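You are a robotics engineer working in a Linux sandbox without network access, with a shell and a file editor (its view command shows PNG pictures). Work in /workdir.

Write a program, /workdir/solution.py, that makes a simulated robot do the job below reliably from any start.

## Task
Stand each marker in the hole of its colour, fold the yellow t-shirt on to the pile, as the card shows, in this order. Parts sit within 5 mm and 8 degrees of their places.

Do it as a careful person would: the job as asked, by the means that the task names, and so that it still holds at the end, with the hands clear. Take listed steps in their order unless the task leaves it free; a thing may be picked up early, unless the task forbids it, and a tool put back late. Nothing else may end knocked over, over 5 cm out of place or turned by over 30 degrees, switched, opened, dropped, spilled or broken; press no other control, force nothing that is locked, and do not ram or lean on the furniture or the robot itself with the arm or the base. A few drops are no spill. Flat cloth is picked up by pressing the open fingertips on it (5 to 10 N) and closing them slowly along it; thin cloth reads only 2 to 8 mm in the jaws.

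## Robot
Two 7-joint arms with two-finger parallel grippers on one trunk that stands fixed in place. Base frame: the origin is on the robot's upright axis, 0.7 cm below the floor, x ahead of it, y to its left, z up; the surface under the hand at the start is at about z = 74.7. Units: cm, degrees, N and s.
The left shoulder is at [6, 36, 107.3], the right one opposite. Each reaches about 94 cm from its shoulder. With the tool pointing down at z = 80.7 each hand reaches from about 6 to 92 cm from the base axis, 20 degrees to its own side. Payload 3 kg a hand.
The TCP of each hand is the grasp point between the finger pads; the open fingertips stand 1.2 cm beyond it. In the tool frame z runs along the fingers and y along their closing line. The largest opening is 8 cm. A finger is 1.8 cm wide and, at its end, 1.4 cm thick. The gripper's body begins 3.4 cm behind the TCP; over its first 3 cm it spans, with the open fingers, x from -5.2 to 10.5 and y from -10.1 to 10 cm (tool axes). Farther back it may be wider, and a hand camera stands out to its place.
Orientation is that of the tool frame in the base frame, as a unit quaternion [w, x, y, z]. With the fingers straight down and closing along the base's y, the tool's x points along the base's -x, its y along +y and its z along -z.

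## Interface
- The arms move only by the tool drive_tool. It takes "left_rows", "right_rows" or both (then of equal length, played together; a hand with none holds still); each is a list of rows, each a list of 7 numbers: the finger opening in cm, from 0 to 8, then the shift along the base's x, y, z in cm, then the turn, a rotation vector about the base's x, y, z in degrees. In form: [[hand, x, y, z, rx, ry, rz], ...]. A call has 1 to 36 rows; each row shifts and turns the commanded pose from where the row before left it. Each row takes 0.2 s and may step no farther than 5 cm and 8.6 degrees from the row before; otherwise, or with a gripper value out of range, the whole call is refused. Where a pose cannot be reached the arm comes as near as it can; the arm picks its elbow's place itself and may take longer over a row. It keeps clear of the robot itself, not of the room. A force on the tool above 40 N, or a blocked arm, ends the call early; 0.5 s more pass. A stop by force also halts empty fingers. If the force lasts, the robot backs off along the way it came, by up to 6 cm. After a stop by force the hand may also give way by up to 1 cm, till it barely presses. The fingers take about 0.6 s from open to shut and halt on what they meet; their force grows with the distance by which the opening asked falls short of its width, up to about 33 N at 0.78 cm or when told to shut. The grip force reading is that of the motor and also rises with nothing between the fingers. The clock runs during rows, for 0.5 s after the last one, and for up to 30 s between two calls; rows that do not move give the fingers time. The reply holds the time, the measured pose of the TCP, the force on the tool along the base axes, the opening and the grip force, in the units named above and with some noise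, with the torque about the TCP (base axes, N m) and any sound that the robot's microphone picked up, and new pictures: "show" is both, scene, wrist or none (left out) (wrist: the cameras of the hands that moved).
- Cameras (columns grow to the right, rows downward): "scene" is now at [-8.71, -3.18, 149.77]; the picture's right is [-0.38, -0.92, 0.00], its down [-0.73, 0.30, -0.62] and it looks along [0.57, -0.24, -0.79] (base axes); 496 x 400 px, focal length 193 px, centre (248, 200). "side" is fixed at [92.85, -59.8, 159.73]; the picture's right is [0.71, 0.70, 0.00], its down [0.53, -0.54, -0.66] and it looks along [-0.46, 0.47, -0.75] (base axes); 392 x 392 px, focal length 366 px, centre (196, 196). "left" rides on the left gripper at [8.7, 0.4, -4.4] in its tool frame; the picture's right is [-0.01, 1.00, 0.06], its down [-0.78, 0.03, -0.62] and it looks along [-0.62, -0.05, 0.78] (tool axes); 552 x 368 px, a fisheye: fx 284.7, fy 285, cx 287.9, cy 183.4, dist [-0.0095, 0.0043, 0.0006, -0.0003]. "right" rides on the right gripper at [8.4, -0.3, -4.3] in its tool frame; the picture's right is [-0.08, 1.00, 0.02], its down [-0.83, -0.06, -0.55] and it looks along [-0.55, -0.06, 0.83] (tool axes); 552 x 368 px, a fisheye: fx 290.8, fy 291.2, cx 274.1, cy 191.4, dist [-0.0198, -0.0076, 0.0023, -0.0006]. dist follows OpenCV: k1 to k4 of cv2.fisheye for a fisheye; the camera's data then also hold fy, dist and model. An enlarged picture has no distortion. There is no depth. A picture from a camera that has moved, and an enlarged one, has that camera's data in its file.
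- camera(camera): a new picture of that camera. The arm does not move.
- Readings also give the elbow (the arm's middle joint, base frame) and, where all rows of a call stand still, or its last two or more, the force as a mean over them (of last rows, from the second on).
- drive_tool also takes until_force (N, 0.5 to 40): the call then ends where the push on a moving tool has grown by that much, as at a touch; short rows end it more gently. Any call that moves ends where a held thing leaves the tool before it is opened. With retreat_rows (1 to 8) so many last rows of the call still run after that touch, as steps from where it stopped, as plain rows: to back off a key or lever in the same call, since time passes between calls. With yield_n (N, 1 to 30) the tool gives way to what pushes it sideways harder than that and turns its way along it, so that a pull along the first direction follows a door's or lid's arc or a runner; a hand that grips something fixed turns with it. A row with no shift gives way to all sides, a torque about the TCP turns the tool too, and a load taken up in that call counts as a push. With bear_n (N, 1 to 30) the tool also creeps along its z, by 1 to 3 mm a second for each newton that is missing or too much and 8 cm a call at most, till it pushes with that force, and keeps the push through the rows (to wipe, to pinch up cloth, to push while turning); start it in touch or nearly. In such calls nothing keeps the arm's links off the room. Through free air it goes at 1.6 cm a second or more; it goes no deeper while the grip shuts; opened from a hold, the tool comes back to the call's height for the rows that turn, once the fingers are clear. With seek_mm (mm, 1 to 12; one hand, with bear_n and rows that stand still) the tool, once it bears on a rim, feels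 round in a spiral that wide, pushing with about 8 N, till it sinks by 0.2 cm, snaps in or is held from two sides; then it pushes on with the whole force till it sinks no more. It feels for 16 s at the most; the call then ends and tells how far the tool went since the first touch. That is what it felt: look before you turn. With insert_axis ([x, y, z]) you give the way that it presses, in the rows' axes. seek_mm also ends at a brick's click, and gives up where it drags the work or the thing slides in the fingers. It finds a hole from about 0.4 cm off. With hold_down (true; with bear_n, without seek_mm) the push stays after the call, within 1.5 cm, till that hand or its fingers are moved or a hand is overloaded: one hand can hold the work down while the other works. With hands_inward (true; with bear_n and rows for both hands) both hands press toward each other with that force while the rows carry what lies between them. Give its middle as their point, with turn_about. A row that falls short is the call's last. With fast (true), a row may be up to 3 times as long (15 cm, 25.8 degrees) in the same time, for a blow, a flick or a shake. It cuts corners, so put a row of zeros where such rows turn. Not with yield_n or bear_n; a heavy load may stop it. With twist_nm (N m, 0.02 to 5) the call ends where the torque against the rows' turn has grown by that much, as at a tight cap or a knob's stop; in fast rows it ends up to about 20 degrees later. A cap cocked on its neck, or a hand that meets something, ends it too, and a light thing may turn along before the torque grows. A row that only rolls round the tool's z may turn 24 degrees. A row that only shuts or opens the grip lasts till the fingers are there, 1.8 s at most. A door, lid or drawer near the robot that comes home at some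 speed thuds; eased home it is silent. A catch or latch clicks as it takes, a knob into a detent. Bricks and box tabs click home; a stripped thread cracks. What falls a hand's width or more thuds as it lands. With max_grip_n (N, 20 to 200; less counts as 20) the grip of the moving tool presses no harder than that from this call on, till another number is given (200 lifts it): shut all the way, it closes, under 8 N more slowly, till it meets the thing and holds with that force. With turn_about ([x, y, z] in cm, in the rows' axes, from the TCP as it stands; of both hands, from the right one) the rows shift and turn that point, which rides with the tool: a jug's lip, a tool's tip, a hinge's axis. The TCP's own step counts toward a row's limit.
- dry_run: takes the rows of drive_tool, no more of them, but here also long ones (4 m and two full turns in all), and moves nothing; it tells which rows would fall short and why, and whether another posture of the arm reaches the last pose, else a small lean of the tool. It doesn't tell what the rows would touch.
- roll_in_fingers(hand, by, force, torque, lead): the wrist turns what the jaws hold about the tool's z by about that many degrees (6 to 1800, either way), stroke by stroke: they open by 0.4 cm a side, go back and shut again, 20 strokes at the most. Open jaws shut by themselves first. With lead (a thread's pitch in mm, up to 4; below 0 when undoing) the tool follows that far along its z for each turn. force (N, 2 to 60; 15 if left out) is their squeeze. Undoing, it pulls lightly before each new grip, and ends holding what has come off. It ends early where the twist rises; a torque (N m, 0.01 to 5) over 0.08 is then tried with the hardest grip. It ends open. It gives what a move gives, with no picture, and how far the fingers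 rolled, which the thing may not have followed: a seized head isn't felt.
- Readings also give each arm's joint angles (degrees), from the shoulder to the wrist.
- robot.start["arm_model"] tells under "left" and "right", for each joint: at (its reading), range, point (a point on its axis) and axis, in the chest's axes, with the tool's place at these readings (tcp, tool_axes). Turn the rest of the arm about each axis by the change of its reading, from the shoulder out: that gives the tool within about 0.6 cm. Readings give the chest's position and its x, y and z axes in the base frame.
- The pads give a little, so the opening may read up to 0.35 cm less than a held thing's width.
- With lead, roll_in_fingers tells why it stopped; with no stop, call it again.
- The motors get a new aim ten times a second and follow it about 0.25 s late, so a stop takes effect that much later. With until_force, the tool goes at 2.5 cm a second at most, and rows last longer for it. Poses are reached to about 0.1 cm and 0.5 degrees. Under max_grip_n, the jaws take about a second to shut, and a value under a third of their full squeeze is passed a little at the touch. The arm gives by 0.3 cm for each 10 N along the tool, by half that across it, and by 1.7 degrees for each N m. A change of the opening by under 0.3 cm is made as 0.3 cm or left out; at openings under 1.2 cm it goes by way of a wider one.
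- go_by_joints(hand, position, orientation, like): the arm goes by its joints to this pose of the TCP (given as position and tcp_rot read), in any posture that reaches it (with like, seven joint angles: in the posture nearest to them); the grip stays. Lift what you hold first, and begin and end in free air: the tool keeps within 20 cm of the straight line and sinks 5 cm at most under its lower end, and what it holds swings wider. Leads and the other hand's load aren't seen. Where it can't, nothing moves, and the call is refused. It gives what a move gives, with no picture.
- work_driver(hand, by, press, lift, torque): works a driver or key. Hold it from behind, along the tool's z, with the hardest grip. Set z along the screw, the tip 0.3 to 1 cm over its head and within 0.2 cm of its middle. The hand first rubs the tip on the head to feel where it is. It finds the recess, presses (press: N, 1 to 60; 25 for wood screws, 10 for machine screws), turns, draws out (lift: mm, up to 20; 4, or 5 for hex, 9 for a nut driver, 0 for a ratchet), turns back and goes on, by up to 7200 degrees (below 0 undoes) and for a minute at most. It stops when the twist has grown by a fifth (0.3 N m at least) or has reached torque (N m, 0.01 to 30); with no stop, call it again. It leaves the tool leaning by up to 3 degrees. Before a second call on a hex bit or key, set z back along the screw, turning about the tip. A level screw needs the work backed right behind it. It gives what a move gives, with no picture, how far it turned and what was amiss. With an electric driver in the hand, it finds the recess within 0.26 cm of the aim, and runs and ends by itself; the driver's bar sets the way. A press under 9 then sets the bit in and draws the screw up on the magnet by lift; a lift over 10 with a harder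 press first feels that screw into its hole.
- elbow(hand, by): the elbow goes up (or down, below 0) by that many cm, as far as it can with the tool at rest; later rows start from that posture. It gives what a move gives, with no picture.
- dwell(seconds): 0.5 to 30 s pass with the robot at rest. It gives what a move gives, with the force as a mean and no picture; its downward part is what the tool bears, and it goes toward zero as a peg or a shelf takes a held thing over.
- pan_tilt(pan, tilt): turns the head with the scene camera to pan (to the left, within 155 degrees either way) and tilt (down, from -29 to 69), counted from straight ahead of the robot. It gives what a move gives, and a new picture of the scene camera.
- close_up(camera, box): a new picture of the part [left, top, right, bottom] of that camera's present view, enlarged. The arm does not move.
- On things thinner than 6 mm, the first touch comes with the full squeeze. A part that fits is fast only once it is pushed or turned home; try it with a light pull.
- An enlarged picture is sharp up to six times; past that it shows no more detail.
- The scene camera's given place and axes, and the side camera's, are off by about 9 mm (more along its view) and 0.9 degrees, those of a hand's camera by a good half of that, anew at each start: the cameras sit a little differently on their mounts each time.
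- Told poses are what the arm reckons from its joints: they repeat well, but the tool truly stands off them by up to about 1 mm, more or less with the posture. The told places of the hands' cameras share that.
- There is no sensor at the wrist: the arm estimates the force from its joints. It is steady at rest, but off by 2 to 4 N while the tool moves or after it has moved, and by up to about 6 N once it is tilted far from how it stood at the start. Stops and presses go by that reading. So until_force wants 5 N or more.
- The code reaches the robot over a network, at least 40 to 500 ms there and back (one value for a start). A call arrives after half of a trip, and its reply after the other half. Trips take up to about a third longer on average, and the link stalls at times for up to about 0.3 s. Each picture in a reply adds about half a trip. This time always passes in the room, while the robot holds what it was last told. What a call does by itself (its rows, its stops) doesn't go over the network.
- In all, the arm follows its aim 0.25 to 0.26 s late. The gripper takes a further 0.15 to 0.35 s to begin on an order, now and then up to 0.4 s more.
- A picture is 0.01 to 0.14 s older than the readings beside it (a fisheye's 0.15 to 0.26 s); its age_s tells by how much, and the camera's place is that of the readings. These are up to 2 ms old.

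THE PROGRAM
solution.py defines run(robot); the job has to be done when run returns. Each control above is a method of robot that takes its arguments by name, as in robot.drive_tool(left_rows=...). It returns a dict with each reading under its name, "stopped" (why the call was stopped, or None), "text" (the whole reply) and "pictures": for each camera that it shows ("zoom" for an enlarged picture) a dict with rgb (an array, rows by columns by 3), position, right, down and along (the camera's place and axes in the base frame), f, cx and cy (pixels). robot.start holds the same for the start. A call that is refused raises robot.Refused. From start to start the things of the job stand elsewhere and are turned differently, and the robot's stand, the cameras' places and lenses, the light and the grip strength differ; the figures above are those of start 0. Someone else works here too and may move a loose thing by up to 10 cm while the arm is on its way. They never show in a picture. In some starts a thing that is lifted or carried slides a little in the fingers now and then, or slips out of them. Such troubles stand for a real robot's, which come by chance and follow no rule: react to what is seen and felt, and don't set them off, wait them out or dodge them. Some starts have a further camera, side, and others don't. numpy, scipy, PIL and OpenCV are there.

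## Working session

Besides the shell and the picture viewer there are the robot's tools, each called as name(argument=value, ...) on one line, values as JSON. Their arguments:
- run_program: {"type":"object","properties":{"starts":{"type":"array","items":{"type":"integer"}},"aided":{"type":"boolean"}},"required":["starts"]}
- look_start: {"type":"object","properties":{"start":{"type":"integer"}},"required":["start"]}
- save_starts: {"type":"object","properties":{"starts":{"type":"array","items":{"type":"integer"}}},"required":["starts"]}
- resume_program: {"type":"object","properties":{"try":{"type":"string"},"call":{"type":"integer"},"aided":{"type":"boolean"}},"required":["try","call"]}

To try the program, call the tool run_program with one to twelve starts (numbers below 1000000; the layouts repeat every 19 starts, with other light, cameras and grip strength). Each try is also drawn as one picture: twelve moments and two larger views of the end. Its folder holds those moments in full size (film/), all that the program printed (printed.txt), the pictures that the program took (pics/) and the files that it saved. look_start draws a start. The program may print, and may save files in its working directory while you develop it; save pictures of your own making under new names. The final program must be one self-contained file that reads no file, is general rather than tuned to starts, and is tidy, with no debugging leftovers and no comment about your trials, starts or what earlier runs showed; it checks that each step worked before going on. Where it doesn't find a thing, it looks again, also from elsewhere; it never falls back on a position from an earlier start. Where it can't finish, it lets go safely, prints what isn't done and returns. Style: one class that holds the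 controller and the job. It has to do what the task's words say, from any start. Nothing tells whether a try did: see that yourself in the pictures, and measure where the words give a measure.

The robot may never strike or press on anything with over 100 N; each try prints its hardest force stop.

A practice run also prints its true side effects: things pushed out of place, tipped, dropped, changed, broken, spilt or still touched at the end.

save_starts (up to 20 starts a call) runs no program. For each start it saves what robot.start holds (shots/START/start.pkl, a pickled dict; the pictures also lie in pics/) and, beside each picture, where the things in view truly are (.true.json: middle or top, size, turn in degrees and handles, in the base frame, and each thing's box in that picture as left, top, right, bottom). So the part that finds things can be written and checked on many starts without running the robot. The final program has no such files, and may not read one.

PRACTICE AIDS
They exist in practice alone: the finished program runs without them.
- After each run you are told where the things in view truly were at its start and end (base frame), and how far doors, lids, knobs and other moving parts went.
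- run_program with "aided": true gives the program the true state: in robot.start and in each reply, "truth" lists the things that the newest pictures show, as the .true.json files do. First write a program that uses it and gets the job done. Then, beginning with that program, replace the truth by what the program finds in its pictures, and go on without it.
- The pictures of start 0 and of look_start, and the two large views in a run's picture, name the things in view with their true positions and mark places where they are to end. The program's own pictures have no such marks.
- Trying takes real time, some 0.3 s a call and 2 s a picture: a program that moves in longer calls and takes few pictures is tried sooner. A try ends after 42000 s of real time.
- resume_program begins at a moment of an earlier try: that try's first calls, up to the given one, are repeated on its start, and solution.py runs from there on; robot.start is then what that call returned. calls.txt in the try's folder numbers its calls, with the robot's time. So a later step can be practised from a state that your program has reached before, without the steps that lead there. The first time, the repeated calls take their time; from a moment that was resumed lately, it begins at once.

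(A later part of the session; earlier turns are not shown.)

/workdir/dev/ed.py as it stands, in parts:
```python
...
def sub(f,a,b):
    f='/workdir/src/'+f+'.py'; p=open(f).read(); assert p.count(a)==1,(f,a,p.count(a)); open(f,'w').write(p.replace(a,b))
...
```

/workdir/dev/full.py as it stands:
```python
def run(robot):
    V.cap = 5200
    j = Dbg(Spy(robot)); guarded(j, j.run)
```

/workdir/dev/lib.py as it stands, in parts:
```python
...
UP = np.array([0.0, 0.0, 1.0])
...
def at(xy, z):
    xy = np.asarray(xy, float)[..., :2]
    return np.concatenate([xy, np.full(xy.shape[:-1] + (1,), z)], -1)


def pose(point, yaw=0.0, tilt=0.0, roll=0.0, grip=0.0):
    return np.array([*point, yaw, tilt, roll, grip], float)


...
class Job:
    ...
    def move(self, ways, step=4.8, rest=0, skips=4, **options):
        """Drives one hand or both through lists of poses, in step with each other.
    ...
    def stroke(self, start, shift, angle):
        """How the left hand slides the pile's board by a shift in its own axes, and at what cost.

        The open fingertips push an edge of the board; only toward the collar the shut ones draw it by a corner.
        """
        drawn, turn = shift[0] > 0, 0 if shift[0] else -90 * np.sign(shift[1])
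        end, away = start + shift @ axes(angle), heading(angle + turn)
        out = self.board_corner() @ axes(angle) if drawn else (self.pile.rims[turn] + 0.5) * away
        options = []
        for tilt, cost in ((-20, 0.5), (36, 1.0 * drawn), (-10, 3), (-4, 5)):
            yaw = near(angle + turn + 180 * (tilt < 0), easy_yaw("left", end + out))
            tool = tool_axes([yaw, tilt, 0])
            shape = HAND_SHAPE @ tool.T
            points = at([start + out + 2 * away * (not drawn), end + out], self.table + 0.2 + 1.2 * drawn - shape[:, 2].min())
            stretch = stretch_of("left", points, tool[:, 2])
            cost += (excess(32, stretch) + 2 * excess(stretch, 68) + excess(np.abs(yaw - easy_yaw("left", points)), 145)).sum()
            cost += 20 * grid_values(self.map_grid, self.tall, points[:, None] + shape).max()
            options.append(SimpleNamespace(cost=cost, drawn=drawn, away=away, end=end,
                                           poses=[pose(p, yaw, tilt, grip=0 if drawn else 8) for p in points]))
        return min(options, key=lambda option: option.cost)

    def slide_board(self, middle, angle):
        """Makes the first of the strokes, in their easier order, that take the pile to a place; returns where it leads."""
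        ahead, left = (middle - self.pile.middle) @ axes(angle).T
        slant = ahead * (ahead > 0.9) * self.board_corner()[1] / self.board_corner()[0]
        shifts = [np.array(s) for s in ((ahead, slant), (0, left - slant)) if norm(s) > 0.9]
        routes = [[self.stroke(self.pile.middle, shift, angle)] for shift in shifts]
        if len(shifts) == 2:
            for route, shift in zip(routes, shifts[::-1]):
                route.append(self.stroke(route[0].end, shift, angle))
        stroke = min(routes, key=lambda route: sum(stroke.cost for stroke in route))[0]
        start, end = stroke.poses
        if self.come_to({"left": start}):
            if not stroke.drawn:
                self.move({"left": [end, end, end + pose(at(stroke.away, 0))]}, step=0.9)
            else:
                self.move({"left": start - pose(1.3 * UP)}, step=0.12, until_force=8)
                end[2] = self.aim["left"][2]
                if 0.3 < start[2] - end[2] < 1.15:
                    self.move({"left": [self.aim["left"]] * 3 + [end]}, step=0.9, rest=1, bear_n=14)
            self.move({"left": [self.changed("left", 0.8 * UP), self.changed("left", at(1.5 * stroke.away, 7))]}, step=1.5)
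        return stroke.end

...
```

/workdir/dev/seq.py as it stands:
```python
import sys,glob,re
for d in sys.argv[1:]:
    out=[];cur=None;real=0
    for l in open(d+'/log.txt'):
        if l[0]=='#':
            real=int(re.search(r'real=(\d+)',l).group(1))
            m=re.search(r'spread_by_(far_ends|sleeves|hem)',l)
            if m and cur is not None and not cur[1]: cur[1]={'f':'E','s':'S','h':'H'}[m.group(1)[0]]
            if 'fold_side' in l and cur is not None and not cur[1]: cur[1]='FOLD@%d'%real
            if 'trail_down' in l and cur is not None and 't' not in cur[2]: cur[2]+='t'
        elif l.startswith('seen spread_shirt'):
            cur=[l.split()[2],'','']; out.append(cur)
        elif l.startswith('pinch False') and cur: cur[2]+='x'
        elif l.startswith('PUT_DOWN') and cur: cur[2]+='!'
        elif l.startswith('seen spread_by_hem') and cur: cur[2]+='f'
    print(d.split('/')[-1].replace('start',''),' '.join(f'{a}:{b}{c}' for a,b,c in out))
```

```bash
cd /workdir/dev; cat ed.py; python3 - <<'E'
from ed import *
sub('p5',"self.table + 0.2 + 1.2 * drawn - shape[:, 2].min())","self.table + 1.4 - shape[:, 2].min())")
sub('p5','''                self.move({"left": [end, end, end + pose(at(stroke.away, 0))]}, step=0.9)''',
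'''                way = np.array([start, end, end, end + pose(at(stroke.away, 0))]) - pose(1.2 * UP)
                self.move({"left": way}, step=(0.3, 0.9, 0.9, 0.9))''')
E
cd ..; ./mk.sh < dev/full.py; sed -n 1,300p src/p3.py
```

```text
import re
def sub(f,a,b):
    f='/workdir/src/'+f+'.py'; p=open(f).read(); assert p.count(a)==1,(f,a,p.count(a)); open(f,'w').write(p.replace(a,b))
def subdef(f,name,new):
    f='/workdir/src/'+f+'.py'; p=open(f).read(); m=re.search(r'^( *)def '+name+r'\(.*?(?=\n\n+\1(def |# -|[A-Z#])|\Z)',p,re.S|re.M); assert m,name
    rest=p[m.end():]
    if not new: open(f,'w').write((p[:m.start()]+rest.lstrip('\n')).rstrip('\n')+'\n'); return
    open(f,'w').write(p[:m.start()]+new.strip('\n')+('\n' if not rest else '')+rest)

    # ------------------------------------------------------------- markers

    def rings_in(self, cam, z, colours=COLOURS):
        """The middles of the coloured rings that a picture shows at the height z."""
        grid = level_plane(self.board_spot + [6, 0], z, (22, 22), 0.1)
        image = sample(cam, grid)
        radius = np.hypot(*np.mgrid[-24:25, -24:25]) * 0.1
        ring, hole, rim = (1.0 < radius) & (radius < 1.4), radius < 0.65, (1.95 < radius) & (radius < 2.4)
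        kernel = ring / ring.sum() - hole / hole.sum() - rim / rim.sum()
        rings = {}
        for colour in colours:
            mask = colour_mask(image, colour)
            score = cv2.filter2D(mask.astype(np.float32), -1, kernel)
            if score.max() > 0.4:
                mask &= norm(grid - grid.reshape(-1, 3)[score.argmax()]) < 2.2
                moments = cv2.moments(cv2.convexHull(np.argwhere(blobs(mask)[0]).astype(np.int32)))
                rings[colour] = grid_points(grid, np.array([moments["m01"], moments["m10"]]) / moments["m00"])
        return rings

    def find_holes(self):
        """Places the stand's holes from the survey's pictures."""
        cams = self.views["right"] + [self.head_picture_of(at(self.board_spot, self.table + 2), 21)]
        rings = [self.rings_in(cam, self.table + 4.8) for cam in cams]
        seen = np.array([[c in found for c in COLOURS] for found in rings], float)
        if seen.sum(0).min() < 2:
            raise RuntimeError("the stand's holes are not to be seen")
        pixels = [project(cam, [found.get(c, UP) for c in COLOURS]) for cam, found in zip(cams, rings)]
        holes, _ = triangulate(cams, pixels, seen)
        holes[:, 2] = np.clip(holes[:, 2].mean(), self.table + 4.2, self.table + 5.4)
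        self.holes = dict(zip(COLOURS, holes))

    def stands(self, cam, colour):
        """Whether the marker is seen upright in its hole."""
        hole = self.holes[colour]
        sideways = unit(np.cross(UP, hole - cam["position"]))
        mask = colour_mask(sample(cam, plane(hole + 5 * UP, UP, sideways, (2, 1.6), 0.1)), colour)
        return np.mean((mask.sum(1) > 3) & (mask.sum(1) < 23)) > 0.9

    def marker_in(self, cam, colour, centre, half):
        """The two ends of a marker that lies near centre, or None."""
        grid = level_plane(centre, self.table + 1.2, (half, half), max(0.08, half / 250))
        mask = colour_mask(sample(cam, grid), colour)
        hole = self.holes[colour]
        return bar_of(grid, mask & (norm(to_height(cam, grid, hole[2]) - hole) > 2.1))

    def look_at_stand(self):
        """Follows the stand if it has moved; returns the colours that do not stand in it, from left to right."""
        cam = self.head_picture_of(np.mean(list(self.holes.values()), 0), 18)
        for colour, ring in self.rings_in(cam, self.holes["red"][2]).items():
            if norm(ring - self.holes[colour]) > 0.3 and not self.stands(cam, colour):
                self.holes[colour] = ring
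        return sorted((c for c in COLOURS if not self.stands(cam, c)), key=lambda c: -self.holes[c][1])

    def look_at_markers(self):
        """Returns the ends of the markers that do not stand yet (None if not found)."""
        self.park("right")
        lying = dict.fromkeys(self.look_at_stand())
        for half in (32, 55):
            if any(ends is None for ends in lying.values()):
                cam = self.head_picture_of(at(self.board_spot, self.table), half)
                for colour in [c for c in lying if lying[c] is None]:
                    lying[colour] = self.marker_in(cam, colour, self.board_spot, half)
        for shift, yaw in (((14, 0), 150), ((-8, -8), 0), ((0, 16), 60), ((0, -24), 60)):
            if any(ends is None for ends in lying.values()):
                spot = at(self.board_spot + shift, self.table)
                self.travel({"right": self.viewpoint(spot, 38, yaw, 20)}, rest=3)
                cam = self.hand_picture("right")
                for colour in [c for c in lying if lying[c] is None]:
                    lying[colour] = self.marker_in(cam, colour, spot, 28)
        return lying

    def handy(self, ends, others):
        """Whether the leaning hand has the room and the reach to take this marker near its cap."""
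        yaw = bearing(ends[1] - ends[0])
        grasp = ends[1, :2] - 2.3 * heading(yaw)
        along, across = ((np.array(list(self.holes.values()))[:, :2] - grasp) @ axes(yaw).T).T
        stretch = stretch_of("right", at(grasp, self.table + 12), tool_axes([yaw, MARKER_TILT, 0])[:, 2])
        return (not np.any((along > -15) & (along < 20) & (np.abs(across) < 13.8))
                and abs(yaw) < 125 and 26 < stretch < 67 and self.leeway(grasp, others) > 3.9)

    def leeway(self, point, others):
        return min([norm(np.linspace(*ends, 25)[:, :2] - point).min() for ends in others] + [50])

    def from_stand(self, point):
        """The level direction that leads away from the stand, or zero for a point that is clear of it."""
        offsets = point[:2] - np.linspace(*self.row(), 25)[:, :2]
        return at(unit(offsets[norm(offsets).argmin()]) * (norm(offsets).min() < 9), 0)

    def straddle(self, grasp):
        """Lowers the fingers round a marker; where one lands on the stand, they roll the marker away from it."""
        for _ in range(4):
            if self.move({"right": grasp}, step=0.3, until_force=8):
                return
            away = 0.9 * self.from_stand(grasp) * (self.aim["right"][2] > grasp[2] + 0.25)
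            self.move({"right": [self.changed("right", 0.15 * UP), self.changed("right", away + 0.15 * UP)]}, step=0.3)
            if not away.any():
                return
            grasp = grasp + pose(away)

    def take_marker(self, colour, ends, tilt, others):
        """Takes a lying marker: near its cap if the hand leans, else near its middle.

        Returns its ends as they lay, or None if it is not in the hand.
        """
        grasp = None
        for _ in range(5):
            cap = unit((ends[1] - ends[0])[:2])
            if tilt:
                point, yaw = ends[1, :2] - 2.0 * cap, bearing(cap)
            else:
                points = [ends.mean(0)[:2] + s * cap for s in (0, 1, -1, 2, -2)]
                point = max(points, key=lambda p: min(self.leeway(p, others), self.leeway(p, [self.row()]) - 2.2, 3.8))
                yaw = near(bearing(cap), 10 if grasp is None else grasp[3], 180)
            raised = grid_values(self.map_grid, self.board, point + box_points((-1.5, 1.5), (-1.5, 1.5)))
            floor = self.table + 0.6 * (raised.max() > 0.5)
            new = pose(at(point, floor + (1.55 if tilt else 1.4)), yaw, tilt, grip=2.6)
            if grasp is not None and norm(new[:2] - grasp[:2]) < 1.0 and abs(new[3] - grasp[3]) < 8:
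                break
            hover = new + pose(at(-(2.0 if tilt else -2.0) * heading(yaw), 9), grip=5.4)
            if not self.travel({"right": hover}, rest=2):
                return None
            grasp = new
            cam = self.hand_picture("right")
            ends = self.marker_in(cam, colour, ends.mean(0), 16)
            if ends is None:
                return None
            ends = to_height(cam, ends, floor + 0.75)
        else:
            return None
        above = new + pose(2.6 * UP)
        self.move({"right": self.changed("right", grip=new[6])}, rest=2)
        if self.move({"right": [new + pose(6 * UP), above]}, step=2.5, rest=1) and self.trim({"right": above}):
            self.straddle(new)
        if self.aim["right"][2] > new[2] + 0.65:
            return None
        self.move({"right": self.changed("right", grip=0)}, step=0.4, rest=3)
        self.taken_at = self.aim["right"].copy()
        if 1.0 < self.gap("right") < 2.0:
            self.move({"right": self.changed("right", 3 * UP)}, step=1.5)
        if 1.0 < self.gap("right") < 2.0:
            return ends
        self.move({"right": [self.changed("right", grip=2.8), self.changed("right", 5 * UP, grip=2.8)]}, step=1)
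        return None

    def free_place(self, others):
        """Where on the bare table a marker would lie handy: its middle and its way."""
        grid = self.map_grid
        bare = signed_distance(self.bare, 0.4)
        low = signed_distance(morph(self.bare | (self.board > 0), cv2.MORPH_CLOSE, 4)
                              | (grid[..., 0] < 36), 0.4)
        spots = box_points((38, 66), (self.board_spot[1] - 40, self.board_spot[1] + 25), 1.5)
        for spot in spots[np.argsort(norm(spots - self.board_spot + [4, 10]))]:
            for way in (0, -30, 30, -60, 60, -90):
                frame = axes(way)
                ends = spot + np.outer([-6, 6], frame[0])
                if (grid_values(grid, bare, np.linspace(*ends, 7)).min() > 3.5
                        and grid_values(grid, low, spot + box_points((2, 13), (-11, 11), 2) @ frame).min() > 0
                        and min(self.leeway(p, others) for p in np.linspace(*ends, 7)) > 4.8
                        and all(self.handy(ends + slack, others) for slack in box_points((-1, 1), (-1, 1), 3))):
                    return spot, way
        raise RuntimeError("there is no free place to lay a marker down")

    def shift_marker(self, colour, ends, others):
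        """Lays a marker where the leaning hand can take it."""
        spot, way = self.free_place(others)
        ends = self.take_marker(colour, ends, 0, others)
        if ends is None:
            return
        cap = unit((ends[1] - ends[0])[:2])
        point = spot + heading(way) * ((self.taken_at[:2] - ends.mean(0)[:2]) @ cap)
        yaw = near(self.taken_at[3] + way - bearing(cap), bearing(point - [6, -36]) + 45)
        away = 4 * self.from_stand(self.taken_at)
        height = self.table + (17 if self.standing else 8.5)
        down = pose(at(point, self.table + 1.5), yaw)
        if self.move({"right": [self.changed("right", z=height), self.changed("right", away, z=height),
                                pose(at(point, height), yaw), down + pose(UP)]}, step=3):
            self.move({"right": down}, step=0.4, until_force=8)
        self.move({"right": self.changed("right", grip=3)}, step=0.7, rest=2)

    def row(self):
        holes = sorted(self.holes.values(), key=lambda hole: hole[1])
        return np.array([holes[0], holes[-1]])

    def stand_angle(self):
        return bearing(self.row()[1] - self.row()[0]) - 90

    def marker_in_hand(self, colour):
        """The held marker's foot and its upward axis, in the tool frame."""
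        hand = self.measured("right")
        tool = tool_axes(hand[3:6])
        cam = self.head_picture_of(hand[:3] - 4 * UP, 11)
        upward = unit(UP - tool[2, 1] * tool[:, 1])
        grid = plane(hand[:3] - 7.5 * upward, upward, np.cross(upward, tool[:, 1]), (5.5, 7), 0.06)
        parts = [grid[b] for b in blobs(colour_mask(sample(cam, grid), colour), 300)[:3]]
        if not parts:
            return None
        points = np.concatenate(parts)
        middle = points.mean(0)
        axis = np.linalg.svd(points - middle, full_matrices=False)[2][0]
        axis *= np.sign(axis[2])
        low, high = np.percentile((points - middle) @ axis, [0.2, 99.8])
        shaft = points[np.abs((points - middle) @ axis - (low + high) / 2) < (high - low) / 2 - 1.0]
        if high - low < 5 or len(shaft) < 200:
            return None
        sideways = np.cross(axis, tool[:, 1])
        slope, offset = np.polyfit((shaft - middle) @ axis, (shaft - middle) @ sideways, 1)
        sight = unit(middle - cam["position"])
        low += 0.5 * abs(sight @ axis) / np.sqrt(1 - (sight @ axis) ** 2)
        foot = middle + low * axis + (offset + slope * low) * sideways
        return (foot - hand[:3]) @ tool, unit(axis + slope * sideways) @ tool

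    def feel_into_hole(self, entry, depth):
        """Lowers the marker; where its foot meets the rim, tries again a little to each side."""
        offsets = [radius * heading(entry[3] + turn + half) for radius, turns in ((0.28, (0, 60, 120)), (0.55, (0, 30, 150, 90)))
                   for turn in turns for half in (0, 180)]
        for offset in [(0, 0)] + offsets:
            over = entry + pose(at(offset, 0.7))
            self.move({"right": [self.changed("right", z=over[2]), over]}, step=1.5, rest=1)
            if not self.trim({"right": over}, 0.09) or self.gap("right") < 0.9:
                return False
            self.move({"right": entry + pose(at(offset, -depth))}, step=0.3, until_force=6)
            if entry[2] - self.measured("right")[2] > 0.9:
                return True
        return False

    def insert_marker(self, colour):
        """Turns the held marker upright, lowers it into its hole and lets go."""
        def shown(height):
            hole = self.holes[colour]
            return pose(hole + [3, -2.5, height], bearing(hole - shoulder("right")) + 95, MARKER_TILT - 90)

        for _ in range(2):
            self.move({"right": self.changed("right", z=max(self.aim["right"][2], self.table + 26))}, step=3.5, skips=0)
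            if not self.unwind("right", shown(25)):
                self.move({"right": [self.changed("right", yaw=shown(25)[3]), shown(25)]}, step=3.5)
            self.look_at_stand()
            self.move({"right": [shown(22), shown(13.5)]}, step=3, rest=2)
            held = self.marker_in_hand(colour) if self.gap("right") > 0.9 else None
            if held is None:
                break
            (foot, axis), hole = held, self.holes[colour]
            tilt = float(np.clip(-np.degrees(np.arctan2(-axis[0], -axis[2])), -75, -30))
            for yaw in self.stand_angle() + np.arange(135, 80, -5):
                tool = tool_axes([yaw, tilt, 0])
                if stretch_of("right", hole - tool @ foot, tool[:, 2]) < 68:
                    break
            if (tool @ axis)[2] < 0.995 or -(tool @ foot)[2] < 6.5:
                break
            entry = pose(hole - tool @ foot, yaw, tilt)
            self.move({"right": [entry + pose(3 * UP), entry + pose(UP)]}, step=1.5)
            lowest = entry[2] + (HAND_SHAPE @ tool[2]).min()
            if self.feel_into_hole(entry, min(2.8, lowest - self.table - 1.3)):
                self.move({"right": self.changed("right", grip=3.0)}, step=0.5, rest=3)
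                back = at(-2.2 * heading(yaw), 1.5)
                self.move({"right": [self.changed("right", back), self.changed("right", back + 14 * UP)]}, step=2.5)
                return
        self.lay_marker_down()

    def lay_marker_down(self):
        """Puts a marker that did not go in back on the table."""
        if self.aim["right"][6] == 0 and self.gap("right") > 0.9:
            spot, way = self.free_place(self.lying_about)
            down = pose(at(spot + 4 * heading(way), self.table + 1.6), way, MARKER_TILT)
            self.travel({"right": down + pose(6 * UP)}, clear=24)
            self.move({"right": down}, step=0.5, until_force=6)
        self.move({"right": self.changed("right", grip=3)}, step=0.7, rest=2)

    def stand_markers(self):
        """Fills the holes from left to right; the hand then never meets a standing marker."""
        for _ in range(14):
            lying = self.look_at_markers()
            self.standing = len(COLOURS) - len(lying)
            found = {c: ends for c, ends in lying.items() if ends is not None}
            if not found:
                break
            others = {c: [ends for k, ends in found.items() if k != c] for c in found}
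            awkward = [c for c in found if not self.handy(found[c], [])]
            colour = min(awkward, key=lambda c: self.leeway(found[c].mean(0)[:2], [self.row()]),
                         default=next(iter(found)))
            self.lying_about = others[colour]
            if not self.handy(found[colour], others[colour]):
                self.shift_marker(colour, found[colour], others[colour])
            elif self.take_marker(colour, found[colour], MARKER_TILT, others[colour]) is not None:
                self.insert_marker(colour)
        else:
            lying = self.look_at_markers()
        return [f"the {colour} marker does not stand in its hole" for colour in lying]
```

run_program(starts=[100,101,102,104,105,107,108,110,111,112,113,115], aided=true)

```text
start 100: the program ran to its end; ended at 655 s after 233 calls; force stops 0; side effects: none; picture: runs/041_start100/film.png
truly, at the start (base frame, cm): fabric marker middle [47.0, -20.9, 74.5], turned -138.0 degrees; fabric marker middle [52.1, -19.6, 74.5], turned -166.0 degrees; fabric marker middle [41.2, -21.1, 74.5], turned 24.0 degrees; yellow t-shirt middle [39.0, 18.2, 76.5], its own corners (two of the hem, then the upper outer ends) [[42.5, 23.3, 73.4], [38.1, 17.0, 74.8], [30.2, 23.1, 73.7], [48.8, 11.9, 73.4]], the middle of its top edge [31.4, 20.5, 73.4], 19% lying open; folding card middle [86.7, 20.4, 86.5], turned -83.0 degrees; marker board middle [50.5, -19.6, 73.6], turned -86.0 degrees; marker stand middle [59.8, -19.0, 75.8], turned -86.0 degrees
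truly, at the end (base frame, cm): fabric marker middle [59.6, -14.9, 80.1], turned -12.0 degrees; fabric marker middle [59.8, -19.1, 80.1], turned -11.0 degrees; fabric marker middle [60.1, -23.2, 80.1], turned -12.0 degrees; yellow t-shirt middle [48.6, 54.9, 79.1], its own corners (two of the hem, then the upper outer ends) [[54.3, 63.3, 79.0], [58.2, 57.5, 78.9], [50.1, 60.3, 79.1], [49.4, 58.0, 78.9]], the middle of its top edge [56.7, 62.0, 78.5], 26% lying open
Done.

start 101: the program ran to its end; ended at 684 s after 251 calls; force stops 0; side effects: none; picture: runs/041_start101/film.png
truly, at the start (base frame, cm): fabric marker middle [48.9, -24.5, 75.6], turned 7.0 degrees; fabric marker middle [55.2, -24.5, 75.6], turned -24.0 degrees; fabric marker middle [43.5, -22.9, 75.6], turned -7.0 degrees; yellow t-shirt middle [54.6, 16.4, 77.5], its own corners (two of the hem, then the upper outer ends) [[46.7, 16.6, 74.5], [54.0, 16.9, 74.4], [58.7, 6.2, 74.4], [49.8, 24.5, 74.4]], the middle of its top edge [62.8, 13.5, 74.8], 20% lying open; marker board middle [53.0, -23.6, 74.6], turned -95.0 degrees; marker stand middle [61.8, -24.5, 76.9], turned -95.0 degrees; folded t-shirt middle [65.7, 50.2, 77.9]; folded t-shirt middle [65.9, 50.6, 75.9]
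truly, at the end (base frame, cm): fabric marker middle [62.4, -20.3, 81.4], turned -19.0 degrees; fabric marker middle [62.0, -24.7, 81.4], turned -21.0 degrees; fabric marker middle [61.6, -29.0, 81.4], turned -22.0 degrees; yellow t-shirt middle [64.3, 49.3, 80.3], its own corners (two of the hem, then the upper outer ends) [[68.9, 58.0, 79.9], [72.0, 48.8, 79.1], [67.5, 43.5, 79.8], [64.5, 53.8, 79.5]], the middle of its top edge [75.5, 52.7, 79.1], 28% lying open
Done.

start 102: the program ran to its end; ended at 678 s after 256 calls; force stops 0; side effects: none; picture: runs/041_start102/film.png
truly, at the start (base frame, cm): fabric marker middle [49.2, -30.8, 75.8], turned -165.0 degrees; fabric marker middle [54.1, -30.8, 75.8], turned 19.0 degrees; fabric marker middle [44.1, -32.2, 75.8], turned 23.0 degrees; yellow t-shirt middle [48.2, 5.6, 77.3], its own corners (two of the hem, then the upper outer ends) [[51.8, 7.5, 74.6], [44.4, 8.2, 74.6], [37.7, 5.0, 74.6], [50.6, -2.3, 74.6]], the middle of its top edge [39.8, 2.6, 75.6], 22% lying open; marker board middle [52.7, -31.7, 74.8], turned -84.0 degrees; marker stand middle [61.9, -30.6, 77.3], turned -84.0 degrees; folded t-shirt middle [42.6, 42.9, 78.0]; folded t-shirt middle [42.7, 43.3, 76.0]
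truly, at the end (base frame, cm): fabric marker middle [61.2, -25.9, 82.1], turned -9.0 degrees; fabric marker middle [61.8, -30.6, 82.1], turned -10.0 degrees; fabric marker middle [62.3, -35.3, 82.1], turned -9.0 degrees; yellow t-shirt middle [41.6, 43.2, 80.4], its own corners (two of the hem, then the upper outer ends) [[48.5, 52.3, 80.1], [52.9, 43.2, 79.7], [42.2, 48.5, 80.5], [45.8, 44.1, 81.9]], the middle of its top edge [51.5, 47.2, 79.2], 27% lying open; folded t-shirt middle [42.7, 42.9, 77.9]
Done.

start 104: the program ran to its end; ended at 509 s after 204 calls; force stops 0; side effects: none; picture: runs/041_start104/film.png
truly, at the start (base frame, cm): fabric marker middle [50.0, -42.1, 74.6], turned -20.0 degrees; fabric marker middle [55.1, -42.1, 74.6], turned -16.0 degrees; fabric marker middle [42.8, -40.5, 74.6], turned 3.0 degrees; yellow t-shirt middle [53.7, -5.3, 75.8], its own corners (two of the hem, then the upper outer ends) [[62.1, -8.0, 73.4], [56.7, -5.3, 73.4], [48.7, 6.6, 73.3], [57.3, -11.8, 73.3]], the middle of its top edge [44.4, -0.5, 73.8], 22% lying open; marker board middle [53.0, -42.5, 73.5], turned -101.0 degrees; marker stand middle [61.8, -44.2, 76.0], turned -101.0 degrees
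truly, at the end (base frame, cm): fabric marker middle [62.9, -39.8, 80.8], turned -26.0 degrees; fabric marker middle [62.0, -44.4, 80.8], turned -23.0 degrees; fabric marker middle [61.0, -49.0, 80.8], turned -29.0 degrees; yellow t-shirt middle [63.7, 29.3, 79.2], its own corners (two of the hem, then the upper outer ends) [[72.8, 32.1, 78.1], [71.0, 23.8, 78.4], [67.6, 33.1, 78.6], [68.7, 36.8, 79.5]], the middle of its top edge [74.3, 25.7, 78.0], 26% lying open
Done.

start 105: the program ran to its end; ended at 653 s after 234 calls; force stops 1, the hardest at 59 N; side effects: none; picture: runs/041_start105/film.png
truly, at the start (base frame, cm): fabric marker middle [43.3, -42.3, 74.7], turned -3.0 degrees; fabric marker middle [48.3, -42.9, 74.7], turned 14.0 degrees; fabric marker middle [37.1, -43.6, 74.7], turned -168.0 degrees; yellow t-shirt middle [44.8, -1.6, 76.6], its own corners (two of the hem, then the upper outer ends) [[36.9, -2.1, 73.5], [44.1, -1.2, 73.5], [49.7, -11.5, 73.5], [39.3, 6.1, 73.5]], the middle of its top edge [53.2, -3.9, 73.9], 20% lying open; marker board middle [46.8, -42.3, 73.7], turned -84.0 degrees; marker stand middle [55.7, -41.4, 76.2], turned -84.0 degrees
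truly, at the end (base frame, cm): fabric marker middle [55.1, -36.5, 81.1], turned -10.0 degrees; fabric marker middle [55.6, -41.3, 81.1], turned -9.0 degrees; fabric marker middle [56.1, -46.1, 81.1], turned -9.0 degrees; yellow t-shirt middle [53.1, 28.7, 79.4], its own corners (two of the hem, then the upper outer ends) [[59.7, 36.2, 78.6], [64.1, 30.0, 78.4], [56.3, 32.6, 79.3], [53.4, 35.6, 79.6]], the middle of its top edge [62.2, 34.1, 78.2], 25% lying open
Done.

start 107: the program ran to its end; ended at 799 s after 295 calls; force stops 0; side effects: none; picture: runs/041_start107/film.png
truly, at the start (base frame, cm): fabric marker middle [51.1, -47.6, 75.1], turned -178.0 degrees; fabric marker middle [55.5, -46.5, 75.1], turned -176.0 degrees; fabric marker middle [47.4, -50.3, 75.1], turned 177.0 degrees; yellow t-shirt middle [44.9, -10.2, 77.4], its own corners (two of the hem, then the upper outer ends) [[37.8, -13.0, 74.0], [44.4, -14.9, 74.0], [54.9, -10.4, 74.1], [34.9, -10.0, 73.9]], the middle of its top edge [42.0, -11.2, 74.1], 18% lying open; marker board middle [55.4, -46.9, 74.1], turned -69.0 degrees; marker stand middle [64.2, -43.6, 76.6], turned -69.0 degrees
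truly, at the end (base frame, cm): fabric marker middle [62.7, -39.1, 81.5], turned -8.0 degrees; fabric marker middle [64.3, -43.6, 81.5], turned -23.0 degrees; fabric marker middle [66.2, -47.9, 81.5], turned -13.0 degrees; yellow t-shirt middle [57.2, 20.0, 80.0], its own corners (two of the hem, then the upper outer ends) [[65.8, 25.6, 79.5], [64.8, 19.2, 80.0], [58.2, 22.9, 79.4], [61.5, 15.4, 81.5]], the middle of its top edge [68.2, 22.0, 78.9], 25% lying open
Done.

start 108: the program ran to its end; ended at 921 s after 304 calls; force stops 1, the hardest at 40 N; side effects: none; picture: runs/041_start108/film.png
truly, at the start (base frame, cm): fabric marker middle [43.6, -36.3, 74.6], turned -7.0 degrees; fabric marker middle [49.8, -38.3, 74.6], turned 167.0 degrees; fabric marker middle [39.1, -37.1, 74.6], turned -22.0 degrees; yellow t-shirt middle [44.5, 3.3, 76.5], its own corners (two of the hem, then the upper outer ends) [[36.7, 2.2, 73.4], [43.8, 3.7, 73.4], [50.1, -6.2, 73.4], [38.5, 10.5, 73.4]], the middle of its top edge [53.0, 1.7, 73.8], 20% lying open; marker board middle [48.9, -36.9, 73.6], turned -95.0 degrees; folding card middle [89.4, -2.7, 86.5], turned -97.0 degrees; marker stand middle [58.0, -37.6, 75.9], turned -95.0 degrees
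truly, at the end (base frame, cm): fabric marker middle [58.5, -33.5, 80.2], turned 15.0 degrees; fabric marker middle [58.2, -37.8, 80.2], turned -20.0 degrees; fabric marker middle [57.8, -42.0, 80.2], turned -18.0 degrees; yellow t-shirt middle [40.7, 7.1, 73.9], its own corners (two of the hem, then the upper outer ends) [[64.4, 17.7, 73.6], [57.0, -12.3, 74.2], [27.7, -14.1, 75.0], [36.6, 32.3, 75.1]], the middle of its top edge [38.0, 7.1, 74.1], 73% lying open
EXC Cap()

start 110: the program ran to its end; ended at 1014 s after 328 calls; force stops 0; side effects: none; picture: runs/041_start110/film.png
truly, at the start (base frame, cm): fabric marker middle [49.3, -47.5, 74.3], turned -12.0 degrees; fabric marker middle [54.5, -46.0, 74.3], turned -14.0 degrees; fabric marker middle [44.0, -48.2, 74.3], turned 10.0 degrees; yellow t-shirt middle [54.1, -8.5, 75.7], its own corners (two of the hem, then the upper outer ends) [[59.4, -5.2, 73.2], [53.0, -5.2, 73.2], [43.9, -5.7, 74.9], [57.6, -14.5, 73.2]], the middle of its top edge [43.6, -3.1, 73.9], 19% lying open; folded t-shirt middle [56.5, 18.6, 76.6]; marker board middle [53.9, -47.5, 73.4], turned -83.0 degrees; folded t-shirt middle [56.8, 18.9, 74.6]; shirt board middle [56.2, 18.9, 73.4], turned -87.0 degrees; marker stand middle [63.1, -46.3, 75.6], turned -83.0 degrees
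truly, at the end (base frame, cm): fabric marker middle [62.8, -42.3, 79.9], turned -12.0 degrees; fabric marker middle [63.2, -46.4, 79.9], turned -23.0 degrees; fabric marker middle [63.8, -50.5, 79.9], turned -33.0 degrees; yellow t-shirt middle [46.2, -3.9, 75.2], its own corners (two of the hem, then the upper outer ends) [[52.3, -4.3, 74.3], [49.8, -8.4, 73.2], [50.1, -4.6, 73.2], [47.9, 2.4, 73.4]], the middle of its top edge [56.3, -6.1, 73.2], 22% lying open
EXC Cap()

start 111: the program ran to its end; ended at 1041 s after 364 calls; force stops 1, the hardest at 40 N; side effects: none; picture: runs/041_start111/film.png
truly, at the start (base frame, cm): fabric marker middle [50.7, -14.0, 75.5], turned 173.0 degrees; fabric marker middle [54.9, -13.1, 75.5], turned -15.0 degrees; fabric marker middle [45.8, -12.6, 75.5], turned -28.0 degrees; yellow t-shirt middle [45.5, 23.6, 77.2], its own corners (two of the hem, then the upper outer ends) [[56.4, 24.9, 74.4], [49.1, 25.4, 74.3], [46.4, 18.3, 74.3], [42.8, 15.2, 74.3]], the middle of its top edge [37.3, 20.4, 74.3], 23% lying open; marker stand middle [63.5, -13.5, 76.9], turned -92.0 degrees; marker board middle [54.4, -13.2, 74.5], turned -92.0 degrees; tea towel middle [70.1, -54.5, 75.9], its own corners [[58.6, -58.9, 74.3], [67.3, -53.9, 74.3], [78.1, -60.5, 74.3], [67.2, -44.2, 74.3]], 24% lying open; folding card middle [92.9, 23.0, 87.5], turned -85.0 degrees
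truly, at the end (base frame, cm): fabric marker middle [63.7, -9.0, 81.4], turned -17.0 degrees; fabric marker middle [63.6, -13.5, 81.4], turned -17.0 degrees; fabric marker middle [63.5, -17.9, 81.4], turned -17.0 degrees; yellow t-shirt middle [46.1, 33.0, 76.3], its own corners (two of the hem, then the upper outer ends) [[49.1, 18.2, 75.1], [48.2, 13.0, 74.7], [45.5, 34.4, 77.3], [50.5, 39.8, 76.1]], the middle of its top edge [49.8, 33.6, 75.3], 24% lying open
EXC Cap()

start 112: the program ran to its end; ended at 742 s after 253 calls; force stops 0; side effects: none; picture: runs/041_start112/film.png
truly, at the start (base frame, cm): fabric marker middle [48.6, -16.5, 74.6], turned -164.0 degrees; fabric marker middle [53.7, -14.5, 74.6], turned 14.0 degrees; fabric marker middle [43.9, -14.2, 74.6], turned 5.0 degrees; yellow t-shirt middle [53.7, 24.0, 76.4], its own corners (two of the hem, then the upper outer ends) [[61.6, 23.6, 73.4], [54.4, 23.5, 73.4], [49.9, 34.3, 73.4], [58.3, 15.7, 73.4]], the middle of its top edge [45.6, 27.1, 73.8], 20% lying open; marker board middle [52.4, -15.6, 73.6], turned -95.0 degrees; marker stand middle [61.5, -16.3, 76.0], turned -95.0 degrees; tea towel middle [64.3, -58.1, 75.0], its own corners [[52.2, -61.0, 73.4], [61.5, -57.1, 73.4], [71.3, -65.1, 73.4], [62.7, -47.5, 73.4]], 24% lying open
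truly, at the end (base frame, cm): fabric marker middle [61.9, -11.6, 80.7], turned -20.0 degrees; fabric marker middle [61.6, -16.4, 80.7], turned -20.0 degrees; fabric marker middle [61.1, -20.9, 80.7], turned 13.0 degrees; yellow t-shirt middle [56.8, 57.5, 79.3], its own corners (two of the hem, then the upper outer ends) [[65.9, 55.9, 78.6], [62.2, 51.2, 78.3], [62.2, 54.3, 80.7], [61.7, 61.1, 79.5]], the middle of its top edge [67.3, 53.1, 78.1], 25% lying open
Done.

start 113: the program ran to its end; ended at 651 s after 239 calls; force stops 0; side effects: none; picture: runs/041_start113/film.png
truly, at the start (base frame, cm): fabric marker middle [43.8, -33.4, 75.2], turned 12.0 degrees; fabric marker middle [47.7, -32.0, 75.2], turned 17.0 degrees; fabric marker middle [37.4, -33.1, 75.2], turned 3.0 degrees; yellow t-shirt middle [45.6, 7.0, 77.1], its own corners (two of the hem, then the upper outer ends) [[53.6, 6.3, 74.0], [43.0, 6.4, 76.2], [38.0, 12.4, 74.4], [50.9, -1.8, 74.0]], the middle of its top edge [37.2, 9.6, 74.1], 20% lying open; marker stand middle [55.9, -32.1, 76.6], turned -84.0 degrees; marker board middle [46.7, -33.1, 74.2], turned -84.0 degrees; tea towel middle [62.1, -75.0, 75.6], its own corners [[50.4, -78.7, 74.0], [59.4, -74.2, 74.0], [69.7, -81.5, 74.0], [59.9, -64.6, 74.0]], 24% lying open
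truly, at the end (base frame, cm): fabric marker middle [55.5, -27.5, 81.4], turned 21.0 degrees; fabric marker middle [56.0, -32.1, 81.4], turned -43.0 degrees; fabric marker middle [56.4, -36.7, 81.4], turned -9.0 degrees; yellow t-shirt middle [58.0, 39.5, 80.0], its own corners (two of the hem, then the upper outer ends) [[68.5, 38.4, 79.1], [65.8, 33.3, 79.3], [59.9, 43.9, 79.6], [63.2, 42.9, 79.8]], the middle of its top edge [68.3, 36.5, 80.1], 25% lying open
Done.

start 115: the program ran to its end; ended at 914 s after 298 calls; force stops 0; side effects: none; picture: runs/041_start115/film.png
truly, at the start (base frame, cm): fabric marker middle [43.0, -49.9, 75.1], turned 23.0 degrees; fabric marker middle [47.5, -49.5, 75.1], turned 10.0 degrees; fabric marker middle [37.3, -51.4, 75.1], turned 26.0 degrees; yellow t-shirt middle [49.2, -9.8, 76.8], its own corners (two of the hem, then the upper outer ends) [[42.9, -15.3, 73.9], [47.8, -16.2, 74.6], [52.6, -17.2, 73.8], [41.6, -9.6, 73.8]], the middle of its top edge [54.4, -10.2, 73.9], 18% lying open; marker board middle [47.2, -50.6, 74.0], turned -84.0 degrees; marker stand middle [56.5, -49.7, 76.6], turned -84.0 degrees; folded t-shirt middle [46.8, 17.9, 77.3]; folded t-shirt middle [46.9, 18.3, 75.3]; shirt board middle [46.5, 18.1, 74.0], turned -61.0 degrees; folding card middle [87.4, -11.8, 87.0], turned -93.0 degrees
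truly, at the end (base frame, cm): fabric marker middle [55.8, -45.1, 81.4], turned -9.0 degrees; fabric marker middle [56.2, -49.8, 81.4], turned -10.0 degrees; fabric marker middle [56.8, -54.5, 81.4], turned -8.0 degrees; yellow t-shirt middle [45.3, 17.3, 79.8], its own corners (two of the hem, then the upper outer ends) [[47.8, 24.2, 79.3], [52.3, 17.8, 79.1], [48.3, 17.2, 79.9], [45.9, 20.1, 79.2]], the middle of its top edge [55.9, 23.4, 78.6], 29% lying open
Done.
```

```bash
cd /workdir; python3 dev/seq.py runs/041_*; for d in runs/041_*; do echo == $d; grep -E "^FLAWS|^SLID|^PUT_DOWN|^edges|passed its limit" $d/log.txt | cut -c1-330; tail -1 $d/log.txt | cut -c1-60; grep -o "real=[0-9]*" $d/log.txt | tail -1; done
```

```text
041_100 297:Et 538:E 1023:H 1467:FOLD@1926
041_101 360:E 859:S 1005:H 1348:H 1320:FOLD@2430
041_102 355:Et 565:S 835:S 592:S 1058:Hf 1387:FOLD@2739x
041_104 331:E 1014:Hf 1465:FOLD@2003
041_105 338:E 797:S 1033:H 1398:FOLD@2057
041_107 332:E 999:H! 418:x 414:Et 426:E 974:S 1166:H 1413:FOLD@3563
041_108 341:E 702:S 1024:H 1459:FOLD@2399t! 522:E 800:S! 481:E 1000:S
041_110 353:E 720:S 610:E 815:S 667:E 790:S 698:S 1046:S 772:E 839:S 1066:Hf 1335:FOLD@5462x!t!
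041_111 331:E 796:H! 466:x 461:Et 577:S 598:S! 470:E 516:E 811:S 1060:Hf 1243:H 1212:H 1288:FOLD@5100t!
041_112 300:E 995:Hf 1432:H 1402:H 1381:FOLD@2765
041_113 322:E 990:Hf 1442:FOLD@2118x
041_115 275:Et 539:E 885:S! 447:Et 635:S 1149:S 764:S 961:E 835:S 1003:H 1417:FOLD@4554
== runs/041_start100
SLID True (array([47.72, 28.75]), 33.689998626708984) [48.26 29.37] 35.689998626708984 {'name': 'shirt board', 'centre': [48.0, 29.4, 73.5], 'size': [22.6, 26.0, 0.6], 'yaw': -55.0, 'tilt': 0, 'foot_top_z': [73.3, 73.8]}
edges [[0.4, -0.6, -3.0], [1.3, 0.6, -3.8], [-1.0, -1.6, -7.4], [-0.6, -1.3, -7.9]]
edges [[0.3, -0.5, -3.4], [0.6, 0.1, -3.8], [-0.9, -1.6, -7.0], [-0.4, -1.0, -8.0]]
FLAWS []
SLID True (array([48.55, 54.54]), 33.689998626708984) [48.85 54.4 ] 35.689998626708984 {'name': 'shirt board', 'centre': [48.5, 54.5, 73.5], 'size': [22.6, 26.0, 0.6], 'yaw': -57.0, 'tilt': 0, 'foot_top_z': [73.3, 73.8]}
edges [[0.4, -0.4, -3.4], [0.8, 0.2, -4.4], [-0.9, -1.5, -7.0], [-0.6, -1.1, -8.3]]
FLAWS []
#233 t=655.0 real=3279 drive_tool travel<park<run l[30.03, 4
real=3279
== runs/041_start101
SLID True (array([53.09, 30.48]), 17.8188533782959) [52.77 30.15] 19.8188533782959 {'name': 'shirt board', 'centre': [52.3, 30.4, 74.6], 'size': [21.8, 26.1, 0.6], 'yaw': -72.0, 'tilt': 0, 'foot_top_z': [74.3, 75.0]}
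edges [[0.4, -0.0, 3.5], [0.2, -0.7, -5.1], [-0.5, -0.8, -4.2], [0.8, 0.2, 5.7]]
FLAWS []
SLID True (array([65.63, 50.26]), 17.8188533782959) [64.63 49.52] 19.8188533782959 {'name': 'shirt board', 'centre': [64.4, 49.6, 74.6], 'size': [21.8, 26.1, 0.6], 'yaw': -70.0, 'tilt': 0, 'foot_top_z': [74.3, 75.0]}
edges [[0.4, 0.1, -5.4], [0.3, -0.7, -4.5], [-0.6, -0.9, -4.4], [0.6, -0.1, 5.8]]
FLAWS []
#251 t=683.6 real=3827 drive_tool travel<park<run l[29.76, 4
real=3827
== runs/041_start102
SLID True (array([47.79, 31.19]), 24.623615264892578) [47.97 31.27] 24.623615264892578 {'name': 'shirt board', 'centre': [47.7, 31.5, 74.8], 'size': [20.6, 27.1, 0.6], 'yaw': -66.0, 'tilt': 0, 'foot_top_z': [74.5, 75.1]}
edges [[-0.1, -1.3, -5.4], [1.2, 0.9, -4.7], [-0.6, -0.7, -0.7], [-0.3, -0.6, 5.8]]
FLAWS []
SLID True (array([42.37, 43.01]), 24.623615264892578) [42.51 43.04] 24.623615264892578 {'name': 'shirt board', 'centre': [42.3, 43.1, 74.8], 'size': [20.6, 27.1, 0.6], 'yaw': -66.0, 'tilt': 0, 'foot_top_z': [74.5, 75.1]}
edges [[-0.1, -1.3, -5.3], [1.2, 0.8, -4.6], [-0.5, -0.7, -7.7], [-0.4, -0.6, 3.0]]
edges [[-0.1, -1.3, -5.4], [0.8, 0.6, -3.5], [-0.5, -0.7, -7.7], [-0.3, -0.5, 6.0]]
FLAWS []
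#256 t=677.9 real=3677 drive_tool travel<park<run l[29.81, 4
real=3677
== runs/041_start104
edges [[0.2, -0.5, -5.3], [0.8, -0.4, -3.3], [-1.0, -1.1, 4.9], [-0.0, -0.4, -6.5]]
FLAWS []
#204 t=509.2 real=3013 drive_tool travel<park<run l[29.97, 4
real=3013
== runs/041_start105
SLID True (array([46.97, 23.32]), 33.6900634765625) [46.93 23.04] 35.6900634765625 {'name': 'shirt board', 'centre': [46.9, 23.1, 73.7], 'size': [20.2, 28.0, 0.6], 'yaw': -56.0, 'tilt': 0, 'foot_top_z': [73.4, 74.0]}
edges [[-1.1, -1.9, -4.1], [0.3, -0.0, -2.8], [-0.1, -0.4, -7.2], [0.0, -1.2, 5.2]]
FLAWS []
#220 t=620.9 real=3394 drive_tool slide_board<slide_board<slide_pile l[44.66, 45.09, 74.88] F[-0.1, 0.3, 0.0] gap8.01 q[-5, 23, -5, 146, 84, 20, -148] STOP stopped in row 7 (left hand): the force on the tool passed its limit at 59 N (the readings are from after the stop); the commanded pose is now the mea
   TEXT left joints allow a turn about the tool's z of: [60.0, -260.0] | stops so far: 1, the hardest at 59 N | stopped in row 7 (left hand): the force on the tool passed its limit at 59 N (the readings are from after the stop); the commanded pose is now the measured one
SLID True (array([56.12, 29.42]), 33.6900634765625) [54.64 28.56] 31.6900634765625 {'name': 'shirt board', 'centre': [54.6, 28.6, 73.7], 'size': [20.2, 28.0, 0.6], 'yaw': -60.0, 'tilt': 0, 'foot_top_z': [73.4, 74.0]}
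edges [[-1.3, -1.9, -4.3], [0.2, -0.1, -2.3], [-0.2, -0.5, 4.7], [0.0, -1.2, 5.0]]
FLAWS []
#234 t=652.4 real=3497 drive_tool travel<park<run l[29.85, 4
real=3497
== runs/041_start107
PUT_DOWN the t-shirt slipped out of the fingers
edges [[-0.6, -1.5, -4.7], [0.2, -0.4, -6.7], [0.4, 0.1, 2.5], [-0.6, -1.5, 3.1]]
FLAWS []
#295 t=798.6 real=4539 drive_tool travel<park<run l[29.95, 4
real=4539
== runs/041_start108
SLID True (array([47.17, 25.15]), 26.56505012512207) [47.17 25.16] 28.56505012512207 {'name': 'shirt board', 'centre': [47.0, 25.4, 73.6], 'size': [20.9, 27.8, 0.6], 'yaw': -63.0, 'tilt': 0, 'foot_top_z': [73.3, 73.9]}
edges [[-0.2, -1.0, -5.2], [0.8, -0.6, -3.0], [0.3, 0.0, 1.1], [0.5, 0.0, 4.9]]
FLAWS []
#223 t=637.8 real=3522 drive_tool slide_board<slide_board<slide_pile l[57.98, 25.21, 74.82] F[1.8, -1.9, -0.2] gap8.01 q[7, 43, 12, 106, -36, 64, -19] STOP stopped in row 8 (left hand): the force on the tool passed its limit at 40 N (the readings are from after the stop); the commanded pose is now the mea
   TEXT left joints allow a turn about the tool's z of: [200.0, -190.0] | stops so far: 1, the hardest at 40 N | stopped in row 8 (left hand): the force on the tool passed its limit at 40 N (the readings are from after the stop); the commanded pose is now the measured one
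SLID True (array([51.64, 38.57]), 26.56505012512207) [52.38 39.22] 22.56505012512207 {'name': 'shirt board', 'centre': [52.0, 39.4, 73.6], 'size': [20.9, 27.8, 0.6], 'yaw': -68.0, 'tilt': 0, 'foot_top_z': [73.3, 73.9]}
edges [[-0.1, -1.0, -5.6], [0.8, -0.6, -2.9], [0.3, 0.1, 0.7], [0.4, 0.0, 5.1]]
FLAWS ['the t-shirt has a part that sticks out']
PUT_DOWN None
PUT_DOWN the t-shirt slipped out of the fingers

real=5360
== runs/041_start110
PUT_DOWN the hands could not carry the t-shirt all the way
PUT_DOWN None

real=6493
== runs/041_start111
PUT_DOWN the hands could not carry the t-shirt all the way
#160 t=341.6 real=1479 drive_tool gather<pinch<pinch l[67.88, 14.76, 75.42] F[-0.8, 1.2, 1.0] gap0.0 q[6, 47, 14, 100, -18, 35, -138] STOP stopped in row 9 (left hand): the force on the tool passed its limit at 40 N (the readings are from after the stop); the commanded pose is now the mea
   TEXT left joints allow a turn about the tool's z of: [90.0, -300.0] | stops so far: 1, the hardest at 40 N | stopped in row 9 (left hand): the force on the tool passed its limit at 40 N (the readings are from after the stop); the commanded pose is now the measured one
PUT_DOWN the t-shirt slipped out of the fingers
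SLID True (array([48.75, 40.32]), -25.27773284912115) [49.01 40.42] -23.27773284912115 {'name': 'shirt board', 'centre': [48.9, 40.5, 74.5], 'size': [19.4, 26.3, 0.6], 'yaw': -115.0, 'tilt': 0, 'foot_top_z': [74.2, 74.8]}
edges [[0.8, 0.3, -3.9], [1.3, 0.8, 8.6], [-0.2, -0.6, 4.2], [0.1, -0.2, 2.0]]
edges [[0.8, 0.3, -3.9], [1.0, 0.6, -5.8], [-0.2, -0.5, 4.2], [0.2, -0.2, 3.3]]
FLAWS []
SLID True (array([57.72, 59.31]), -25.27773284912115) [57.61 58.7 ] -25.27773284912115 {'name': 'shirt board', 'centre': [57.5, 58.7, 74.5], 'size': [19.4, 26.3, 0.6], 'yaw': -115.0, 'tilt': 0, 'foot_top_z': [74.2, 74.8]}
edges [[0.8, 0.2, -3.5], [1.1, 0.5, -6.0], [-0.2, -0.5, 4.2], [0.1, -0.2, 2.6]]
FLAWS ['the t-shirt does not show its picture in the middle']
PUT_DOWN None

real=6078
== runs/041_start112
SLID True (array([51.75, 44.8 ]), -22.619834899902372) [52.41 45.41] -20.619834899902372 {'name': 'shirt board', 'centre': [52.3, 45.7, 73.6], 'size': [21.0, 28.6, 0.6], 'yaw': -112.0, 'tilt': 0, 'foot_top_z': [73.3, 73.9]}
edges [[0.1, -0.7, 4.7], [-0.4, -1.2, 8.7], [-0.5, -0.8, 5.1], [-0.4, -1.1, 4.6]]
FLAWS []
SLID True (array([57.13, 57.73]), -22.619834899902372) [57.47 57.26] -20.619834899902372 {'name': 'shirt board', 'centre': [57.4, 57.6, 73.6], 'size': [21.0, 28.6, 0.6], 'yaw': -112.0, 'tilt': 0, 'foot_top_z': [73.3, 73.9]}
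edges [[0.1, -0.8, 4.7], [-0.4, -1.2, 8.7], [-0.5, -0.8, 5.1], [-0.4, -1.2, 4.6]]
FLAWS []
#253 t=742.3 real=3765 drive_tool travel<park<run l[29.94, 4
real=3765
== runs/041_start113
SLID True (array([56.14, 29.61]), -14.036277770996094) [56.54 29.53] -12.036277770996094 {'name': 'shirt board', 'centre': [56.6, 29.8, 74.2], 'size': [20.9, 28.6, 0.6], 'yaw': -103.0, 'tilt': 0, 'foot_top_z': [73.9, 74.5]}
edges [[-1.1, -1.6, -5.8], [0.1, -0.8, -6.1], [0.1, -0.1, -4.7], [0.1, -0.3, 6.1]]
FLAWS []
SLID True (array([58.57, 39.31]), -14.036277770996094) [59.38 39.23] -12.036277770996094 {'name': 'shirt board', 'centre': [59.4, 39.5, 74.2], 'size': [20.9, 28.6, 0.6], 'yaw': -105.0, 'tilt': 0, 'foot_top_z': [73.9, 74.5]}
edges [[-1.0, -1.5, -5.9], [0.1, -0.8, -6.2], [0.2, -0.2, 6.0], [0.2, -0.4, 5.6]]
FLAWS []
#239 t=651.1 real=3210 drive_tool travel<park<run l[30.0, 47
real=3210
== runs/041_start115
PUT_DOWN the t-shirt slipped out of the fingers
edges [[0.4, -0.6, -4.4], [0.1, -0.3, -2.0], [1.3, 0.9, 1.5], [0.7, -0.1, 6.0]]
edges [[0.4, -0.5, -4.4], [0.1, -0.2, -2.0], [1.1, 0.9, -0.4], [0.7, -0.1, 5.7]]
FLAWS []
#298 t=913.6 real=5373 drive_tool travel<park<run l[29.95, 4
real=5373
```

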